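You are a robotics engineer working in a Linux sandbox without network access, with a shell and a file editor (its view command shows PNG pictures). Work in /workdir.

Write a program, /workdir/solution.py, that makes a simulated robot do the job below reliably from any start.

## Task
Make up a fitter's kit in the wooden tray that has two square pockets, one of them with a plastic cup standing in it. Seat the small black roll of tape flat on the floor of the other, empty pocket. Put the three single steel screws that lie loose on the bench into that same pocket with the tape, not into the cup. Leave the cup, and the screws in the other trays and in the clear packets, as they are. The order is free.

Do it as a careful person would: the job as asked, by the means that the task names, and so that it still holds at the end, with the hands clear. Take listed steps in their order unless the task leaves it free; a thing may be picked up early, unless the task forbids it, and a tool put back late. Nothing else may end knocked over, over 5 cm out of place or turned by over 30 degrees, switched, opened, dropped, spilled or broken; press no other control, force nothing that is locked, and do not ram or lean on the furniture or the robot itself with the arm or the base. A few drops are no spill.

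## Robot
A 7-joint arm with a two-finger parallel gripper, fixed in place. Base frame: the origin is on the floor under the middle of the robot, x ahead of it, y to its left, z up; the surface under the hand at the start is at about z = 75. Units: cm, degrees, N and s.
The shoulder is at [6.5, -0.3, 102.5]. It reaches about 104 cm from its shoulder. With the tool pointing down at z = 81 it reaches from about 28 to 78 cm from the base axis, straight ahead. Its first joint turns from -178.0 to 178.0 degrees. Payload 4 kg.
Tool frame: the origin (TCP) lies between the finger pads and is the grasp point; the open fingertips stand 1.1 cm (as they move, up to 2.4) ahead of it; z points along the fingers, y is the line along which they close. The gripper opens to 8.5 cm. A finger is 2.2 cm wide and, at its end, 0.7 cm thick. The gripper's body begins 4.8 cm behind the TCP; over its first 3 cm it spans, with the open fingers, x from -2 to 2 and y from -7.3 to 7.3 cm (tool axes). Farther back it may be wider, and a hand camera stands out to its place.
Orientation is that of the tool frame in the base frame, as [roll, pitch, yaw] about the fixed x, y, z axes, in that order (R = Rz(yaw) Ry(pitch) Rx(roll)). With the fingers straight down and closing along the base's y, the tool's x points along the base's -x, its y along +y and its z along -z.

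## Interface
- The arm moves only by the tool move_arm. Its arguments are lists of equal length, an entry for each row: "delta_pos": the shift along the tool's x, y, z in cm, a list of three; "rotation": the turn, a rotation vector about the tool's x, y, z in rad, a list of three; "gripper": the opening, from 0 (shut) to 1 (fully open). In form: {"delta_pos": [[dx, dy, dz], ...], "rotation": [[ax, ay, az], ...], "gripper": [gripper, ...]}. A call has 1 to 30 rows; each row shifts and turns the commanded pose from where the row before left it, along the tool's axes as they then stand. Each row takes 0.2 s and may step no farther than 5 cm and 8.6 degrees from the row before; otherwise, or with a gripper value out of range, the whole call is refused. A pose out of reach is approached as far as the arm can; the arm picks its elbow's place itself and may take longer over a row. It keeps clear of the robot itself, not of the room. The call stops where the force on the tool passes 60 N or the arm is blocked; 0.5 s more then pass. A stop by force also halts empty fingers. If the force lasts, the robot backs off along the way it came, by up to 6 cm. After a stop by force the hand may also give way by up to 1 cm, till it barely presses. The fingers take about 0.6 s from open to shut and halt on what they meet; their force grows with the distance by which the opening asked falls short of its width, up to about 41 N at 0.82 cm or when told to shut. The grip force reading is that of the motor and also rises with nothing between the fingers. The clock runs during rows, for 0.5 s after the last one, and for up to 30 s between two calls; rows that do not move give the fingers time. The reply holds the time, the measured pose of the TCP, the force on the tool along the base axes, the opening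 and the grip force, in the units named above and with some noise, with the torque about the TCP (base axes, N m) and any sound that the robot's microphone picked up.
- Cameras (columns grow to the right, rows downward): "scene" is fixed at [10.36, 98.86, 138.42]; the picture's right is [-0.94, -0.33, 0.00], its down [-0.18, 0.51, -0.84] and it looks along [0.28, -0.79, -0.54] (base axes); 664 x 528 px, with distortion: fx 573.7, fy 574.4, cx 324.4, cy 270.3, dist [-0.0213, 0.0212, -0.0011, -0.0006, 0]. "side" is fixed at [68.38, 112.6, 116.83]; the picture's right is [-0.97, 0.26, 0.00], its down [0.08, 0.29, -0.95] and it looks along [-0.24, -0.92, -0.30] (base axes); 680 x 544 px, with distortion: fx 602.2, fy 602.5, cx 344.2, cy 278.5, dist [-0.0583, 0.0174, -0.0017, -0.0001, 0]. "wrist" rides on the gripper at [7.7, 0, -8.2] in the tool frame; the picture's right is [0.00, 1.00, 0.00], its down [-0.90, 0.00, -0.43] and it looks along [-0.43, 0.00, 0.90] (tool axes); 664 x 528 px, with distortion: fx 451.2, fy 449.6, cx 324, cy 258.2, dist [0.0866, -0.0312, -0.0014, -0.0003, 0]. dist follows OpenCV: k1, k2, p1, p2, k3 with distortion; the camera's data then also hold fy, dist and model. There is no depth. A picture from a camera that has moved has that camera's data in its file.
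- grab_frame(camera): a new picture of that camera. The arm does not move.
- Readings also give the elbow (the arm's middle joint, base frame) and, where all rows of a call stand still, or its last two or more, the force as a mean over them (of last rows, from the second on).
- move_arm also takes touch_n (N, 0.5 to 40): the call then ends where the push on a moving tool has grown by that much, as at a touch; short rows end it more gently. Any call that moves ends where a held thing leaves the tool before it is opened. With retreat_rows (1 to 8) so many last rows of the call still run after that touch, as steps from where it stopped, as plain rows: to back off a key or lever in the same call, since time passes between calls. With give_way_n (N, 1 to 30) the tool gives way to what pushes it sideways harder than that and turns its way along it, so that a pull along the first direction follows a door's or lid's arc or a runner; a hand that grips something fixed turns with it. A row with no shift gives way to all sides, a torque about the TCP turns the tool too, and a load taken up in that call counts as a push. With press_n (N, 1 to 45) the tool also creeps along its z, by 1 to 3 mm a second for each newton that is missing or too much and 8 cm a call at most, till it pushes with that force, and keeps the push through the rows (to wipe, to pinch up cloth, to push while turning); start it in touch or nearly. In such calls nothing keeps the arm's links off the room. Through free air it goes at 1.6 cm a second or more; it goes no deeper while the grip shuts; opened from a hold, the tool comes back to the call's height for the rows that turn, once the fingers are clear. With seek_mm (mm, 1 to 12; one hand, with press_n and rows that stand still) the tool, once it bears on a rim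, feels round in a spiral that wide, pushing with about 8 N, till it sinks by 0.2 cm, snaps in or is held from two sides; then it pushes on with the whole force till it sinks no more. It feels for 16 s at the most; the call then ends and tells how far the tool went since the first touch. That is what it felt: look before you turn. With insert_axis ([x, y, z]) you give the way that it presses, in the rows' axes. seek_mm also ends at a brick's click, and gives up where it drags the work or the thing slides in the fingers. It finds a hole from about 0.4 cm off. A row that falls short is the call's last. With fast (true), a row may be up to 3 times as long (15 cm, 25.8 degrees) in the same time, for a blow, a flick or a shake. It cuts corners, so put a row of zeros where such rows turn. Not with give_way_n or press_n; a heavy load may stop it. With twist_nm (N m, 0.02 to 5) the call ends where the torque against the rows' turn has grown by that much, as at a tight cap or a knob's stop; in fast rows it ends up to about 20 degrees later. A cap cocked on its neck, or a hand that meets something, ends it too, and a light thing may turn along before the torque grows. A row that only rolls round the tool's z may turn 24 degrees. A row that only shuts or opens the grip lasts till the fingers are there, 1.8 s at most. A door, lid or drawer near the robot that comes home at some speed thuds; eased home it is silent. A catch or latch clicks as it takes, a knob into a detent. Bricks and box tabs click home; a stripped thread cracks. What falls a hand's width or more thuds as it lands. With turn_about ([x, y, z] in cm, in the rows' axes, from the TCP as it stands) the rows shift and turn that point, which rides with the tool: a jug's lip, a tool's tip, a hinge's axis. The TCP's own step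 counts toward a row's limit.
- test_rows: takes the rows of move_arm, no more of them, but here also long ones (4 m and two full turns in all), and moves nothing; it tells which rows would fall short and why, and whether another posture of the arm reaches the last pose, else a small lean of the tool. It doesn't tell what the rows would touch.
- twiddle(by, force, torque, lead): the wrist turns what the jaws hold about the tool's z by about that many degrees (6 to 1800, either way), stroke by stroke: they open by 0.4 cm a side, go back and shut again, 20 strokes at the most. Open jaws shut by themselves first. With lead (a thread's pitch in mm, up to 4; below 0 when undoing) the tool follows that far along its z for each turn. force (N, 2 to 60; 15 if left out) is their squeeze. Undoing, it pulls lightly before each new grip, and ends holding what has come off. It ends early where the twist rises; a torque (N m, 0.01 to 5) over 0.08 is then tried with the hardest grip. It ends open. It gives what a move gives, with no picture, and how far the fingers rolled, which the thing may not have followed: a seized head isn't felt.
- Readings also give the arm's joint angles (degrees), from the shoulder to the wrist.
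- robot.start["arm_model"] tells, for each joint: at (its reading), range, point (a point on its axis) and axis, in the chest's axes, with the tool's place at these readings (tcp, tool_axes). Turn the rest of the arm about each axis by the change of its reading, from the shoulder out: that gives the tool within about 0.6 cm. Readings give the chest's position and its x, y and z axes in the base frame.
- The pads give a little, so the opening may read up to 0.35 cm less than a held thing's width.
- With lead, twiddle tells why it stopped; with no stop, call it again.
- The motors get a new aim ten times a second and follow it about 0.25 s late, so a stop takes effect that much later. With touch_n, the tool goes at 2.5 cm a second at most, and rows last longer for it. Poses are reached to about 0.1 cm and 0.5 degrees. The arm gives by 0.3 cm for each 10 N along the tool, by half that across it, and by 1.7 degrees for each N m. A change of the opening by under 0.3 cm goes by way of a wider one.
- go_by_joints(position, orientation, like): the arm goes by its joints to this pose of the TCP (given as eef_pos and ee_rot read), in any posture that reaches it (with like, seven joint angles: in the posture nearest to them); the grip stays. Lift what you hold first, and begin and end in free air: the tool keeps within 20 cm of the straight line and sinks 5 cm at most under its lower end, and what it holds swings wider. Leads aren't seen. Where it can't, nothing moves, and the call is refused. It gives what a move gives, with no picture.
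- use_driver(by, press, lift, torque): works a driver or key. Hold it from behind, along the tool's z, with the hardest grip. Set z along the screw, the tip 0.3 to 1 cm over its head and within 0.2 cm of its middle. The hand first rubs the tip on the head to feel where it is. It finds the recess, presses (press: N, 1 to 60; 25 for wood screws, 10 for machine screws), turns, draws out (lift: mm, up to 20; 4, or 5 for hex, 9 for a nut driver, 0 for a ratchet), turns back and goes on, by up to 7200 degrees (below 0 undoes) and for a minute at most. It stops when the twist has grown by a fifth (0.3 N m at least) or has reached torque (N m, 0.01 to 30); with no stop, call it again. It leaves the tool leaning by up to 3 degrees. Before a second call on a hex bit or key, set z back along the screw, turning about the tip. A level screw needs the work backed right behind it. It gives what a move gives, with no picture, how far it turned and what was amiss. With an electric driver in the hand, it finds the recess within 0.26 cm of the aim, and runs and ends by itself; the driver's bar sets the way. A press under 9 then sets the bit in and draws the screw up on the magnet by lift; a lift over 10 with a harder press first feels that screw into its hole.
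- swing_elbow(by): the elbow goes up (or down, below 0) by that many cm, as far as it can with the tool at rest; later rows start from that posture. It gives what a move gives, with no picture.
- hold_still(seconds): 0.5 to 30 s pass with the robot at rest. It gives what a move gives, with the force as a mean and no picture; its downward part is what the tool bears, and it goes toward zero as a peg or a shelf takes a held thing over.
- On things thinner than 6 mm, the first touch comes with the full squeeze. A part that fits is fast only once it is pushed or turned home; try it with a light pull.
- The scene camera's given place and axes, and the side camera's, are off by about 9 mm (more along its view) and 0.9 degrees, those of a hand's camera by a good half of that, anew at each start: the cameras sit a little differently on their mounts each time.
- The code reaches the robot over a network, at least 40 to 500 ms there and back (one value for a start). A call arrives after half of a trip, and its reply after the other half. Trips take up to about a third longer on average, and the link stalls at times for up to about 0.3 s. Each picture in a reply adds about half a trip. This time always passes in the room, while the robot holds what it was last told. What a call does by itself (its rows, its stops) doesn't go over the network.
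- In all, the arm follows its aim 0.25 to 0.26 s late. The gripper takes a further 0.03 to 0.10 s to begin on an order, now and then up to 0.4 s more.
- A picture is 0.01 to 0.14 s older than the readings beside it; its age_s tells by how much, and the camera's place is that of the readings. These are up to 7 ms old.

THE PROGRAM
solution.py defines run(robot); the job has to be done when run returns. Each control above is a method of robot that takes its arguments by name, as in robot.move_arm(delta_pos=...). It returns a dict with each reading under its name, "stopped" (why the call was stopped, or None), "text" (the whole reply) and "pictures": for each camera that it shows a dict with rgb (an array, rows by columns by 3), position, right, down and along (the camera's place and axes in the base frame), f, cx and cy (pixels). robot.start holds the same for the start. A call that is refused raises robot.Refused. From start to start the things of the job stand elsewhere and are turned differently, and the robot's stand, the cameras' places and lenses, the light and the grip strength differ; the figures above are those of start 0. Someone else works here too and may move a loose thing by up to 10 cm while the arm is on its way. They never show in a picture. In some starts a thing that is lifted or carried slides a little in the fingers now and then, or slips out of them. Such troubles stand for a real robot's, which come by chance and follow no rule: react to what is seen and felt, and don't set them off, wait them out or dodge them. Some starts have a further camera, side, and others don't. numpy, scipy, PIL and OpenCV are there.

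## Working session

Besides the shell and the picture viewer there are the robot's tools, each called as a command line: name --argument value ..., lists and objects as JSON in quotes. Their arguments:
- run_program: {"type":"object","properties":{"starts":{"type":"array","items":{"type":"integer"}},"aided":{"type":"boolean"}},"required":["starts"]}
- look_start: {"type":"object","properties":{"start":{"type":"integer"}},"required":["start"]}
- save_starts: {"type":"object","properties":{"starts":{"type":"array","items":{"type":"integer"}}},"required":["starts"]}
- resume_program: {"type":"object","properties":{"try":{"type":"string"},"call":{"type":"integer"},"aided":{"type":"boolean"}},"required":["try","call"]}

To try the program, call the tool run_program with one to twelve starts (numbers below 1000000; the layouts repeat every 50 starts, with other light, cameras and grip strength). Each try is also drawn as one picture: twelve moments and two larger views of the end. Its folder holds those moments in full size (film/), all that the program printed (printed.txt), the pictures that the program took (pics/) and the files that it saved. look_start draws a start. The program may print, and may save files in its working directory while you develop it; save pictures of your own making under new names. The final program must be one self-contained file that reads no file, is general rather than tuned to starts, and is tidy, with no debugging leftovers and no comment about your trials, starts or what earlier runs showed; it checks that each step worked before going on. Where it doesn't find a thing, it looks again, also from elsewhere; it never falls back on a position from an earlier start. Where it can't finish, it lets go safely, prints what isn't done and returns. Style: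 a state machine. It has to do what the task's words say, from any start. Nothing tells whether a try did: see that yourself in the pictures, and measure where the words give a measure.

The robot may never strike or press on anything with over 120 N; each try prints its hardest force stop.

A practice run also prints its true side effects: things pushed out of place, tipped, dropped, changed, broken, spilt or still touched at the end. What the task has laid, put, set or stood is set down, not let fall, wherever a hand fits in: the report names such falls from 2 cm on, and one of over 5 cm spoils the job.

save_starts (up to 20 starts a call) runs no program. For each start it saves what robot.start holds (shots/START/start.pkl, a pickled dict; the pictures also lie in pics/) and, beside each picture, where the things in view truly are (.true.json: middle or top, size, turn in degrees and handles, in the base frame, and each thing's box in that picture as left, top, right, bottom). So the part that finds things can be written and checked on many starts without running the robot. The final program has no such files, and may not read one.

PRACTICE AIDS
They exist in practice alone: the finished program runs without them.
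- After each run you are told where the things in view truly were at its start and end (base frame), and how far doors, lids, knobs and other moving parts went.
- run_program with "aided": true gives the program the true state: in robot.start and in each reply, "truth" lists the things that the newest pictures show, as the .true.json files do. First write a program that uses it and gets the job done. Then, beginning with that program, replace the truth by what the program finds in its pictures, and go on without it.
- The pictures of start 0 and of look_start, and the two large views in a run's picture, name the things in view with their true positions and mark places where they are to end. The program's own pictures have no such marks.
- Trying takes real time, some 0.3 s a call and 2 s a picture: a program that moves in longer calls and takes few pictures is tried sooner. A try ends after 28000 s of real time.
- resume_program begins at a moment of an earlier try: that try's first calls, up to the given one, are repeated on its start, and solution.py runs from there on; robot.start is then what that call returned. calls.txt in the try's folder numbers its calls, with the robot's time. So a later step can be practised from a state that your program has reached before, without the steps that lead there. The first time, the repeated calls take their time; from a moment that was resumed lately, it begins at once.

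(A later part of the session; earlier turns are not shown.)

run_program --starts '[520,526,539,546,541,522]'

```text
start 520: the program ran to its end; ended at 365 s after 194 calls; force stops 0; side effects: none; picture: runs/034_start520/film.png
truly, at the start (base frame, cm): black insulating tape middle [31.2, 34.5, 75.9], turned -174.0 degrees; divided wooden tray near part top [81.5, 12.7, 75.7], turned 11.0 degrees; screw middle [35.6, 59.2, 75.2], turned 82.0 degrees; screw middle [33.5, 47.0, 75.2], turned -17.0 degrees; screw middle [30.3, 45.6, 75.2], turned 137.0 degrees; spare phone middle [31.4, 23.2, 75.5], turned -82.0 degrees; blanking plate middle [45.4, 27.4, 76.8], turned 180.0 degrees; blanking plate middle [51.8, 28.5, 78.2], turned -97.0 degrees; blanking plate middle [50.3, 27.7, 76.6], turned 37.0 degrees; earbud case lid middle [39.9, 13.2, 77.4], turned to -0.0 degrees (shut 0.0, open 100.0); blanking plate middle [50.6, 25.0, 76.5], turned -180.0 degrees; earbud case middle [39.9, 13.3, 76.0], turned -42.0 degrees; green bottle cap middle [49.1, 21.2, 76.2], turned -90.0 degrees; blanking plate middle [54.2, 28.9, 76.4], turned -97.0 degrees
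truly, at the end (base frame, cm): black insulating tape middle [79.9, 12.7, 76.6], turned 144.0 degrees; divided wooden tray near part top [81.4, 12.8, 75.7], turned 11.0 degrees; screw middle [83.6, 13.1, 75.9], turned 107.0 degrees; screw middle [84.5, 13.6, 75.9], turned -82.0 degrees; screw middle [84.1, 13.2, 75.9], turned 99.0 degrees; divided wooden tray middle [85.6, 13.6, 77.9], turned 11.0 degrees; plastic cup middle [90.3, 14.4, 79.5], turned -91.0 degrees; screw tray middle [79.8, 27.7, 77.9], turned -29.0 degrees; oil bottle cap middle [62.4, 15.5, 76.6], turned 111.0 degrees; clear wrapper middle [66.0, 24.4, 75.6], its own corners [[62.2, 24.5, 75.6], [66.6, 20.7, 76.4], [69.8, 24.1, 75.3], [65.3, 28.0, 76.2]], 100% lying open; blanking plate middle [98.3, 17.4, 76.5], turned 32.0 degrees; small oil bottle middle [60.3, 14.6, 76.5], turned 111.0 degrees; pink string middle [62.2, 19.1, 75.4]; blanking plate middle [100.5, 10.8, 76.1], turned 149.0 degrees; blanking plate middle [100.4, 15.3, 75.5], turned 8.0 degrees; piano switch rocker middle [72.5, 34.2, 76.6], turned to -0.0 degrees (shut 0.0, open 10.0)
truly, parts that move: earbud case lid turns from 0 (shut) to 100 (open) degrees: -0 at the start, -0 to -0 on the way, -0 at the end; piano switch rocker turns from 0 (shut) to 10 (open) degrees: 0 at the start, 0 to 0 on the way, -0 at the end; piano switch rocker turns from 0 (shut) to 10 (open) degrees: 0 at the start, 0 to 0 on the way, 0 at the end; piano switch rocker turns from 0 (shut) to 10 (open) degrees: 0 at the start, 0 to 0 on the way, 0 at the end; piano switch rocker turns from 0 (shut) to 10 (open) degrees: -0 at the start, -0 to -0 on the way, -0 at the end
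Not set down: the tape slipped and fell into the pocket.
V | i  T c a s k | i  p c PLANT(39.80,27.19)36 | i  p c PLANT(31.58,32.26)116 | i  p c PLANT(45.25,30.57)68 V | i k | i  p c a s k | i  d i  p c a s k | i  d i  p c a s k | .

start 526: the program ran to its end; ended at 676 s after 344 calls; force stops 0; side effects: cover was pushed out of place; picture: runs/034_start526/film.png
truly, at the start (base frame, cm): black insulating tape middle [35.9, 55.2, 75.9], turned 135.0 degrees; screw middle [42.9, 50.9, 75.2], turned -161.0 degrees; screw middle [37.4, 34.5, 75.2], turned 57.0 degrees; screw middle [44.7, 39.5, 75.2], turned 145.0 degrees; jute sacking middle [52.4, -14.4, 76.0], its own corners [[32.2, 8.5, 75.3], [41.9, -44.6, 75.2], [74.9, -38.6, 75.4], [64.6, 12.3, 75.4]], 70% lying open; black phone middle [49.9, 5.1, 75.9], turned -71.0 degrees; earbud case lid middle [39.9, 8.2, 77.4], turned to -0.0 degrees (shut 0.0, open 100.0); earbud case middle [39.9, 8.3, 76.0], turned -42.0 degrees; small oil bottle middle [60.3, 9.6, 76.5], turned 111.0 degrees; oil bottle cap middle [62.4, 10.5, 76.6], turned 111.0 degrees; green bottle cap middle [49.1, 16.2, 76.2], turned -90.0 degrees; fennel sachet middle [50.5, 16.1, 75.4], its own corners [[46.4, 19.6, 75.4], [46.4, 12.6, 75.4], [54.5, 12.6, 75.4], [54.5, 19.6, 75.4]], 100% lying open; pink string middle [62.2, 14.1, 75.4]; blanking plate middle [50.6, 20.0, 76.5], turned -180.0 degrees; blanking plate middle [57.6, 21.1, 77.4], turned 152.0 degrees; blanking plate middle [51.8, 23.5, 78.2], turned -97.0 degrees
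truly, at the end (base frame, cm): black insulating tape middle [80.2, 7.8, 76.6], turned 84.0 degrees; divided wooden tray near part top [81.5, 7.9, 75.7], turned 11.0 degrees; screw middle [84.0, 8.3, 75.9], turned 102.0 degrees; screw middle [83.0, 8.2, 75.9], turned 117.0 degrees; screw middle [84.6, 8.3, 75.9], turned 92.0 degrees; divided wooden tray middle [85.7, 8.7, 77.9], turned 11.0 degrees; plastic cup middle [90.4, 9.5, 79.5], turned -91.0 degrees; screw tray middle [79.8, 22.7, 77.9], turned -29.0 degrees; oil bottle cap middle [62.4, 10.5, 76.6], turned 111.0 degrees; clear wrapper middle [66.0, 19.4, 75.6], its own corners [[62.2, 19.5, 75.6], [66.6, 15.7, 76.4], [69.8, 19.1, 75.3], [65.3, 23.0, 76.2]], 100% lying open; small oil bottle middle [60.3, 9.6, 76.5], turned 111.0 degrees; blanking plate middle [98.3, 12.4, 76.5], turned 32.0 degrees; pink string middle [62.2, 14.1, 75.4]; blanking plate middle [100.5, 5.8, 76.1], turned 149.0 degrees; blanking plate middle [100.4, 10.3, 75.5], turned 8.0 degrees; piano switch rocker middle [72.5, 29.2, 76.6], turned to -0.0 degrees (shut 0.0, open 10.0)
truly, parts that move: earbud case lid turns from 0 (shut) to 100 (open) degrees: -0 at the start, -0 to -0 on the way, -0 at the end; piano switch rocker turns from 0 (shut) to 10 (open) degrees: 0 at the start, 0 to 0 on the way, 0 at the end; piano switch rocker turns from 0 (shut) to 10 (open) degrees: 0 at the start, 0 to 0 on the way, 0 at the end; piano switch rocker turns from 0 (shut) to 10 (open) degrees: -0 at the start, -0 to -0 on the way, -0 at the end; piano switch rocker turns from 0 (shut) to 10 (open) degrees: -0 at the start, -0 to -0 on the way, -0 at the end; piano switch rocker turns from 0 (shut) to 10 (open) degrees: -0 at the start, -0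 to -0 on the way, -0 at the end; piano switch rocker turns from 0 (shut) to 10 (open) degrees: 0 at the start, 0 to 0 on the way, 0 at the end; piano switch rocker turns from 0 (shut) to 10 (open) degrees: 0 at the start, 0 to 0 on the way, 0 at the end
Not set down: the tape slipped and fell into the pocket.
V | i  T c a s k | i  p c PLANT(39.92,22.68)-17 | i  p c PLANT(31.96,27.30)81 | i  p c PLANT(44.55,25.81)126 V | i k | i  p c a s k | i  d i  d i  d i  p c a s k | i  d i  d i  p i  p i  p i  p i  p i  p i | SEARCH | SEARCH | i  d i  p c a s k | .

start 539: the program ran to its end; ended at 534 s after 259 calls; force stops 0; side effects: none; picture: runs/034_start539/film.png
truly, at the start (base frame, cm): black insulating tape middle [44.6, 52.7, 75.9], turned -67.0 degrees; divided wooden tray near part top [81.5, 12.7, 75.7], turned 11.0 degrees; screw middle [33.2, 50.5, 75.2], turned -142.0 degrees; screw middle [39.2, 54.8, 75.2], turned 171.0 degrees; screw middle [35.5, 57.3, 75.2], turned -102.0 degrees; green bottle cap middle [49.1, 21.2, 76.2], turned -90.0 degrees; blanking plate middle [51.8, 28.5, 78.2], turned -97.0 degrees; blanking plate middle [57.6, 26.1, 77.4], turned 152.0 degrees; blanking plate middle [50.6, 25.0, 76.5], turned -180.0 degrees; small oil bottle middle [60.3, 14.6, 76.5], turned 111.0 degrees; black phone middle [49.9, 10.1, 75.9], turned -71.0 degrees; earbud case lid middle [39.9, 13.2, 77.4], turned to -0.0 degrees (shut 0.0, open 100.0); fennel sachet middle [50.5, 21.1, 75.4], its own corners [[46.4, 24.6, 75.4], [46.4, 17.6, 75.4], [54.5, 17.6, 75.4], [54.5, 24.6, 75.4]], 100% lying open; oil bottle cap middle [62.4, 15.5, 76.6], turned 111.0 degrees; blanking plate middle [50.3, 27.7, 76.6], turned 37.0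 degrees; blanking plate middle [45.4, 27.4, 76.8], turned 180.0 degrees
truly, at the end (base frame, cm): black insulating tape middle [80.3, 12.3, 76.6], turned -109.0 degrees; divided wooden tray near part top [81.5, 12.5, 75.7], turned 12.0 degrees; screw middle [84.1, 13.0, 76.3], turned 99.0 degrees; screw middle [83.7, 12.9, 75.9], turned 107.0 degrees; screw middle [84.3, 12.9, 75.9], turned -77.0 degrees; divided wooden tray middle [85.8, 13.4, 77.9], turned 12.0 degrees; plastic cup middle [90.4, 14.4, 79.5], turned -89.0 degrees; screw tray middle [79.8, 27.7, 77.9], turned -29.0 degrees; oil bottle cap middle [62.4, 15.5, 76.6], turned 111.0 degrees; clear wrapper middle [66.0, 24.4, 75.6], its own corners [[62.2, 24.5, 75.6], [66.6, 20.7, 76.4], [69.8, 24.1, 75.3], [65.3, 28.0, 76.2]], 100% lying open; small oil bottle middle [60.3, 14.6, 76.5], turned 111.0 degrees; pink string middle [62.2, 19.1, 75.4]; blanking plate middle [98.3, 17.4, 76.5], turned 32.0 degrees; blanking plate middle [100.5, 10.8, 76.1], turned 149.0 degrees; blanking plate middle [100.4, 15.3, 75.5], turned 8.0 degrees; piano switch rocker middle [72.5, 34.2, 76.6], turned to -0.0 degrees (shut 0.0, open 10.0)
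truly, parts that move: earbud case lid turns from 0 (shut) to 100 (open) degrees: -0 at the start, -0 to -0 on the way, -0 at the end; piano switch rocker turns from 0 (shut) to 10 (open) degrees: 0 at the start, 0 to 0 on the way, -0 at the end; piano switch rocker turns from 0 (shut) to 10 (open) degrees: 0 at the start, 0 to 0 on the way, 0 at the end; piano switch rocker turns from 0 (shut) to 10 (open) degrees: 0 at the start, 0 to 0 on the way, 0 at the end; piano switch rocker turns from 0 (shut) to 10 (open) degrees: 0 at the start, 0 to 0 on the way, 0 at the end; piano switch rocker turns from 0 (shut) to 10 (open) degrees: 0 at the start, 0 to 0 on the way, 0 at the end; piano switch rocker turns from 0 (shut) to 10 (open) degrees: -0 at the start, -0 to -0 on the way, -0 at the end; piano switch rocker turns from 0 (shut) to 10 (open) degrees: -0 at the start, -0 to -0 on the way, -0 at the end
Not set down: the tape slipped and fell into the pocket.
V | i  T c a s k | i  p c PLANT(40.28,26.65)-7 | i  p c PLANT(29.47,32.65)115 | i  p c PLANT(42.93,31.24)71 V | i k | i  p c a s k | i  d i  p c a s k | SEARCH | SEARCH | i  d i  p c a s k | .

start 546: the program ran to its end; ended at 643 s after 330 calls; force stops 0; side effects: cover was pushed out of place; picture: runs/034_start546/film.png
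truly, at the start (base frame, cm): black insulating tape middle [26.1, 42.1, 75.9], turned 162.0 degrees; screw middle [36.3, 61.6, 75.2], turned -106.0 degrees; screw middle [32.6, 53.8, 75.2], turned -175.0 degrees; blanking plate middle [51.8, 28.5, 78.2], turned -97.0 degrees; blanking plate middle [50.6, 25.0, 76.5], turned -180.0 degrees; blanking plate middle [45.4, 27.4, 76.8], turned 180.0 degrees; blanking plate middle [50.3, 27.7, 76.6], turned 37.0 degrees; green bottle cap middle [49.1, 21.2, 76.2], turned -90.0 degrees; blanking plate middle [57.6, 26.1, 77.4], turned 152.0 degrees; blanking plate middle [54.2, 28.9, 76.4], turned -97.0 degrees; fennel sachet middle [50.5, 21.1, 75.4], its own corners [[46.4, 24.6, 75.4], [46.4, 17.6, 75.4], [54.5, 17.6, 75.4], [54.5, 24.6, 75.4]], 100% lying open; socket insert middle [57.1, 27.2, 76.0], turned 7.0 degrees; earbud case lid middle [39.9, 13.2, 77.4], turned to -0.0 degrees (shut 0.0, open 100.0); small oil bottle middle [60.3, 14.6, 76.5], turned 111.0 degrees; earbud case middle [39.9, 13.3, 76.0], turned -42.0 degrees; black phone middle [49.9, 10.1, 75.9], turned -71.0 degrees
truly, at the end (base frame, cm): black insulating tape middle [80.2, 12.4, 76.6], turned 117.0 degrees; screw middle [84.5, 13.2, 75.9], turned -79.0 degrees; screw middle [44.7, 31.7, 75.2], turned 14.0 degrees; jute sacking middle [52.4, -9.4, 76.0], its own corners [[32.2, 13.5, 75.3], [41.9, -39.6, 75.2], [74.9, -33.6, 75.4], [64.6, 17.3, 75.4]], 70% lying open
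truly, parts that move: earbud case lid turns from 0 (shut) to 100 (open) degrees: -0 at the start, -0 to -0 on the way, -0 at the end; piano switch rocker turns from 0 (shut) to 10 (open) degrees: 0 at the start, 0 to 0 on the way, 0 at the end; piano switch rocker turns from 0 (shut) to 10 (open) degrees: 0 at the start, 0 to 0 on the way, 0 at the end; piano switch rocker turns from 0 (shut) to 10 (open) degrees: -0 at the start, -0 to -0 on the way, 0 at the end; piano switch rocker turns from 0 (shut) to 10 (open) degrees: -0 at the start, -0 to -0 on the way, -0 at the end; piano switch rocker turns from 0 (shut) to 10 (open) degrees: 0 at the start, 0 to 0 on the way, 0 at the end; piano switch rocker turns from 0 (shut) to 10 (open) degrees: 0 at the start, 0 to 0 on the way, 0 at the end; piano switch rocker turns from 0 (shut) to 10 (open) degrees: -0 at the start, -0 to -0 on the way, -0 at the end
Not set down: the tape slipped and fell into the pocket.
Not done: only 2 of 3 screws are in the pocket.
V | i  T c a s k | i  p c PLANT(40.56,27.66)-44 | i  p c PLANT(29.05,32.30)106 | i  p c PLANT(45.03,30.64)49 V | i k | i  p c a s k | i  p i  d i i  p c a s k | SEARCH | SEARCH | SEARCH | SEARCH | SEARCH .

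start 541: the program ran to its end; ended at 410 s after 219 calls; force stops 0; side effects: cover was pushed out of place; picture: runs/034_start541/film.png
truly, at the start (base frame, cm): black insulating tape middle [39.7, 51.9, 75.9], turned -9.0 degrees; screw middle [43.5, 64.5, 75.2], turned 122.0 degrees; screw middle [31.4, 61.6, 75.2], turned -50.0 degrees; screw middle [41.8, 60.2, 75.2], turned -140.0 degrees; jute sacking middle [52.4, -4.4, 76.0], its own corners [[32.2, 18.5, 75.3], [41.9, -34.6, 75.2], [74.9, -28.6, 75.4], [64.6, 22.3, 75.4]], 70% lying open; earbud case lid middle [39.9, 18.2, 77.4], turned to -0.0 degrees (shut 0.0, open 100.0); black phone middle [49.9, 15.1, 75.9], turned -71.0 degrees; earbud case middle [39.9, 18.3, 76.0], turned -42.0 degrees; small oil bottle middle [60.3, 19.6, 76.5], turned 111.0 degrees; green bottle cap middle [49.1, 26.2, 76.2], turned -90.0 degrees; oil bottle cap middle [62.4, 20.5, 76.6], turned 111.0 degrees; fennel sachet middle [50.5, 26.1, 75.4], its own corners [[46.4, 29.6, 75.4], [46.4, 22.6, 75.4], [54.5, 22.6, 75.4], [54.5, 29.6, 75.4]], 100% lying open
truly, at the end (base frame, cm): black insulating tape middle [80.1, 17.7, 76.6], turned -59.0 degrees; divided wooden tray near part top [81.4, 17.8, 75.7], turned 11.0 degrees; screw middle [83.8, 18.3, 75.9], turned 96.0 degrees; screw middle [84.3, 18.5, 75.9], turned -80.0 degrees; screw middle [83.3, 18.1, 75.9], turned 105.0 degrees; divided wooden tray middle [85.7, 18.6, 77.9], turned 11.0 degrees; plastic cup middle [90.4, 19.5, 79.5], turned -91.0 degrees; screw tray middle [79.8, 32.7, 77.9], turned -29.0 degrees; oil bottle cap middle [62.4, 20.5, 76.6], turned 111.0 degrees; clear wrapper middle [66.0, 29.4, 75.6], its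 own corners [[62.2, 29.5, 75.6], [66.6, 25.7, 76.4], [69.8, 29.1, 75.3], [65.3, 33.0, 76.2]], 100% lying open; blanking plate middle [98.3, 22.4, 76.5], turned 32.0 degrees; small oil bottle middle [60.3, 19.6, 76.5], turned 111.0 degrees; pink string middle [62.2, 24.1, 75.4]; blanking plate middle [100.5, 15.8, 76.1], turned 149.0 degrees; blanking plate middle [100.4, 20.3, 75.5], turned 8.0 degrees; piano switch rocker middle [72.5, 39.2, 76.6], turned to -0.0 degrees (shut 0.0, open 10.0)
truly, parts that move: earbud case lid turns from 0 (shut) to 100 (open) degrees: -0 at the start, -0 to -0 on the way, -0 at the end; piano switch rocker turns from 0 (shut) to 10 (open) degrees: 0 at the start, 0 to 0 on the way, -0 at the end; piano switch rocker turns from 0 (shut) to 10 (open) degrees: 0 at the start, 0 to 0 on the way, 0 at the end; piano switch rocker turns from 0 (shut) to 10 (open) degrees: 0 at the start, 0 to 0 on the way, 0 at the end
Not set down: the tape slipped and fell into the pocket.
V | i  T c a s k | i  d i  p c PLANT(40.17,32.71)-15 | i  p c PLANT(32.00,37.62)66 | i  p c PLANT(42.63,35.76)103 V | i k | i  p c a s k | i  d i  d i  d i  p c a s k | i  d i  p c a s k | .

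start 522: the program ran to its end; ended at 395 s after 208 calls; force stops 0; side effects: cover was pushed out of place; cover was pushed out of place; picture: runs/034_start522/film.png
truly, at the start (base frame, cm): black insulating tape middle [41.3, 52.5, 75.9], turned -177.0 degrees; screw middle [29.7, 63.5, 75.2], turned -63.0 degrees; screw middle [38.7, 59.5, 75.2], turned -75.0 degrees; screw middle [33.3, 35.4, 75.2], turned 87.0 degrees; spare phone middle [31.4, 23.2, 75.5], turned -82.0 degrees; blanking plate middle [45.4, 27.4, 76.8], turned 180.0 degrees; earbud case lid middle [39.9, 13.2, 77.4], turned to -0.0 degrees (shut 0.0, open 100.0); earbud case middle [39.9, 13.3, 76.0], turned -42.0 degrees; blanking plate middle [51.8, 28.5, 78.2], turned -97.0 degrees; blanking plate middle [50.3, 27.7, 76.6], turned 37.0 degrees; green bottle cap middle [49.1, 21.2, 76.2], turned -90.0 degrees; blanking plate middle [50.6, 25.0, 76.5], turned -180.0 degrees
truly, at the end (base frame, cm): black insulating tape middle [80.1, 12.4, 76.6], turned 147.0 degrees; divided wooden tray near part top [81.4, 12.7, 75.7], turned 11.0 degrees; screw middle [84.3, 13.4, 75.9], turned -77.0 degrees; screw middle [83.2, 12.9, 75.9], turned -78.0 degrees; screw middle [83.7, 13.1, 75.9], turned 104.0 degrees; divided wooden tray middle [85.7, 13.5, 77.9], turned 11.0 degrees; plastic cup middle [90.4, 14.4, 79.5], turned -90.0 degrees; screw tray middle [79.8, 27.7, 77.9], turned -29.0 degrees; oil bottle cap middle [62.4, 15.5, 76.6], turned 111.0 degrees; clear wrapper middle [66.0, 24.4, 75.6], its own corners [[62.2, 24.5, 75.6], [66.6, 20.7, 76.4], [69.8, 24.1, 75.3], [65.3, 28.0, 76.2]], 100% lying open; blanking plate middle [98.3, 17.4, 76.5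], turned 32.0 degrees; small oil bottle middle [60.3, 14.6, 76.5], turned 111.0 degrees; pink string middle [62.2, 19.1, 75.4]; blanking plate middle [100.5, 10.8, 76.1], turned 149.0 degrees; blanking plate middle [100.4, 15.3, 75.5], turned 8.0 degrees; piano switch rocker middle [72.5, 34.2, 76.6], turned to -0.0 degrees (shut 0.0, open 10.0)
truly, parts that move: earbud case lid turns from 0 (shut) to 100 (open) degrees: -0 at the start, -0 to -0 on the way, -0 at the end; piano switch rocker turns from 0 (shut) to 10 (open) degrees: 0 at the start, 0 to 0 on the way, 0 at the end; piano switch rocker turns from 0 (shut) to 10 (open) degrees: 0 at the start, 0 to 0 on the way, 0 at the end; piano switch rocker turns from 0 (shut) to 10 (open) degrees: -0 at the start, -0 to -0 on the way, -0 at the end; piano switch rocker turns from 0 (shut) to 10 (open) degrees: -0 at the start, -0 to -0 on the way, -0 at the end; piano switch rocker turns from 0 (shut) to 10 (open) degrees: -0 at the start, -0 to -0 on the way, -0 at the end
Not set down: the tape slipped and fell into the pocket.
V | i  T c a s k | i  p c PLANT(40.28,27.12)-26 | i  p c PLANT(29.46,33.14)115 | i  p c PLANT(43.62,30.41)56 V | i k | i  p i  d i  p c a s k | i  p c a s k | i  d i  p c a s k | .
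```

```bash
cd /workdir; ls; ls dev | head -100; wc -l dev/core.py dev/wrap.py; cat dev/build.sh; cat dev/wrap.py
```

```text
dev
pics
runs
shots
solution.py
start0
tmp
aided.py
aided_drop.py
base.py
build.sh
core.py
data.py
ed.py
final_89f7bea1.py
lib.py
logs.py
mont.py
pk.py
pk2.py
pk3.py
plain.py
see.py
show.py
t_cal.py
t_cal2.py
t_cal3.py
t_cal4.py
t_cal5.py
t_cal6.py
t_core.py
t_det.py
t_det2.py
t_det3.py
t_det4.py
t_det5.py
t_lanes.py
t_mask.py
t_mat.py
t_raw.py
t_rel2.py
t_relief.py
t_room.py
t_thr.py
t_tray0.py
t_tray1.py
tr.sh
v_room.py
v_seq.py
vis.py
wrap.py
 1011 dev/core.py
   80 dev/wrap.py
 1091 total
#!/bin/bash
# usage: build.sh [fault dict]
cd /workdir; cat dev/core.py dev/wrap.py > solution.py
[ -n "$1" ] && sed -i "s/^FAULT = {}/FAULT = $1/" solution.py
python3 -m py_compile solution.py && echo built; rm -rf __pycache__


# ---- practice wrapper (not part of the final program)
import pickle as _pickle, time as _time, traceback as _tb
_T, _V, _S = [], [], []
FAULT = {}
def _f(p): return '(%.2f,%.2f)' % (p.real, p.imag)
def _install(robot):
    rng = np.random.default_rng(int(robot.start['pictures']['wrist']['rgb'].sum()))
    send0, look0 = Hand.send, Hand.look
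    left = dict(FAULT)
    def send(self, poses, step, rests=0, **o):
        kind = 'tape' if self.load is TAPE_GRIP else 'screw' if self.load else None
        try:
            late = kind == 'screw' and left.get('late') and step == 3.5 and len(poses) >= 3 and rng.random() < 0.8
            if late or kind and left.get(kind, 0) > 0 and step in (3.5, 3) and len(poses) >= 1 and rng.random() < 0.45:
                left['late' if late else kind] -= 1
                k = len(poses) - 1 - rng.integers(3) if late else rng.integers(len(poses)); a = self.tcp if k == 0 else poses[k - 1][0]
                u = rng.random()
                if late and left.get('near'):
                    k = len(poses) - 1; a = poses[k - 1][0]; u = 1 - rng.uniform(4, 8) / np.linalg.norm(poses[k][0] - a)
                mid = a + (poses[k][0] - a) * u
                R0 = self.rotation if k == 0 else poses[k - 1][1]
                Rm = R0 * Rotation.from_rotvec((R0.inv() * poses[k][1]).as_rotvec() * u)
                send0(self, list(poses[:k]) + [(mid, Rm)], step)
                load, asked = self.load, self.asked; self.load = None; self.asked = load.release + 0.3
                send0(self, [(self.tcp, self.rotation)], 1, rests=1); self.asked = asked; self.load = load
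                _S.append('FAULT@' + _f(place_of(self.tip)))
                send0(self, [(self.tcp, self.rotation)], 1, rests=3)
            return send0(self, poses, step, rests, **o)
        finally:
            r = self.last
            _T.append('   t%.0f tip %s err %.2f F %s open %.2f/%.0fN j %s %s %s' % (r['t'], self.tip.round(2), np.linalg.norm(self.tcp - poses[-1][0]), r['contact_force'], self.opening, r['finger_force'], np.round(r['joint angles']).astype(int), o or '', (self.stopped or '')[:50] + (' OUT-OF-REACH' if 'out of reach' in r.get('text', '') else '')))
    read0 = Hand.read
    def read(self, reply): self.last = reply; read0(self, reply)
    def look(self):
        r = []
        grab = robot.grab_frame
        v = look0(self)
        _V.append(dict(note=_S[-1] if _S else '', png=cv2.imencode('.jpg', v.rgb[:, :, ::-1], [cv2.IMWRITE_JPEG_QUALITY, 97, cv2.IMWRITE_JPEG_SAMPLING_FACTOR, cv2.IMWRITE_JPEG_SAMPLING_FACTOR_444])[1], view={k: x for k, x in v.__dict__.items() if k != 'rgb'}, tcp=self.tcp, opening=self.opening))
        _T.append('   view %d' % (len(_V) - 1))
        return v
    Hand.send, Hand.look, Hand.read = send, look, read
    carry0 = Job.carry
    def carry(self):
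        if not (left.get('plant') and self.hand.load is SCREW_GRIP): return carry0(self)
        left['plant'] -= 1; h = self.hand
        d = self.tray.place - (81.5 + 12.7j); shift = complex(5 * round(d.real / 5), 5 * round(d.imag / 5))
        spot = [complex(rng.uniform(42.5, 45.5), rng.uniform(30.4, 31.3)), complex(rng.uniform(28.5, 33), rng.uniform(32.2, 33.2)), complex(rng.uniform(39.6, 40.6), rng.uniform(26, 28))][left['plant']]
        z = [1.7, 0.9, 0.9][left['plant']]
        way = bearing(spot + shift); lie = [90, 90, 0][left['plant']] + rng.uniform(-45, 45); R = lean(way, 0, wrap(lie + 90 - way, 180))
        h.swing(tip_pose(spot + shift, self.level + 6.5, R, h.opening), 3.4); h.move(tip_pose(spot + shift, self.level + z, R, h.opening), step=1.5)
        h.release(); h.rise(self.level + 8); _S.append('PLANT' + _f(spot + shift) + '%.0f' % lie)
        if left['plant']: return self.choose
        Job.__init__(self, robot); self.hand = h
        return self.survey
    Job.carry = carry
    for name in 'survey search choose inspect size_up grip_tape pinch_screw drag_screw carry aim set_down check_pocket after_drop after_hindrance finish'.split():
        def make(name, f):
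            def g(self):
                _S.append(name); _T.append('%s misses %d drags %d balks %d searches %d in %d' % (name.upper(), self.misses, self.drags, self.balks, self.searches, self.screws_in_pocket)); t = _time.process_time()
                try: return f(self)
                finally:
                    if name == 'carry' and left.get('tray') and rng.random() < 0.6:
                        left['tray'] -= 1; d = rng.uniform(3, 9) * turn(rng.uniform(0, 360)); self.tray = self.tray._replace(place=self.tray.place + d, heading=self.tray.heading + rng.uniform(-20, 20)); _S.append('TRAY' + _f(d))
                    if name in ('survey', 'search', 'check_pocket'): _T.append('  sightings ' + ' '.join('%s %.2f%s' % (_f(s.place), s.score, '*' * s.fresh) for s in self.sightings) + ' cpu %.1f' % (_time.process_time() - t))
                    if name in ('survey', 'aim', 'check_pocket') and self.tray: _T.append('  tray %s %.1f s%.2f c%.2f level %.2f offset %.2f mount %s' % (_f(self.tray.place), *self.tray[1:], self.level, self.tape_offset, self.hand.mount.round(3) if name == 'survey' else ''))
                    if name == 'size_up': _T.append('  obstacles %d room %.2f' % (len(self.obstacles), self.pinch_room(self.target.place, self.target.heading)))
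                    if name in ('inspect', 'choose') and self.target: _T.append('  target %s %.0f s%.2f %s' % (_f(self.target.place), self.target.heading, self.target.score, '*' * self.target.fresh))
            return g
        setattr(Job, name, make(name, getattr(Job, name)))
_run = run
def run(robot):
    _install(robot)
    try: _run(robot)
    except Exception: _T.append(_tb.format_exc()); raise
    finally:
        open('trace.txt', 'w').write('\n'.join(_T)); _pickle.dump(_V, open('views.pkl', 'wb'))
        short = dict(survey='V', search='SEARCH', choose='|', inspect='i', size_up='', grip_tape='T', pinch_screw='p', drag_screw='d', carry='c', aim='a', set_down='s', check_pocket='k', after_drop='DROP', after_hindrance='HINDER', finish='.')
        print(' '.join(short.get(s, s) for s in _S))
```

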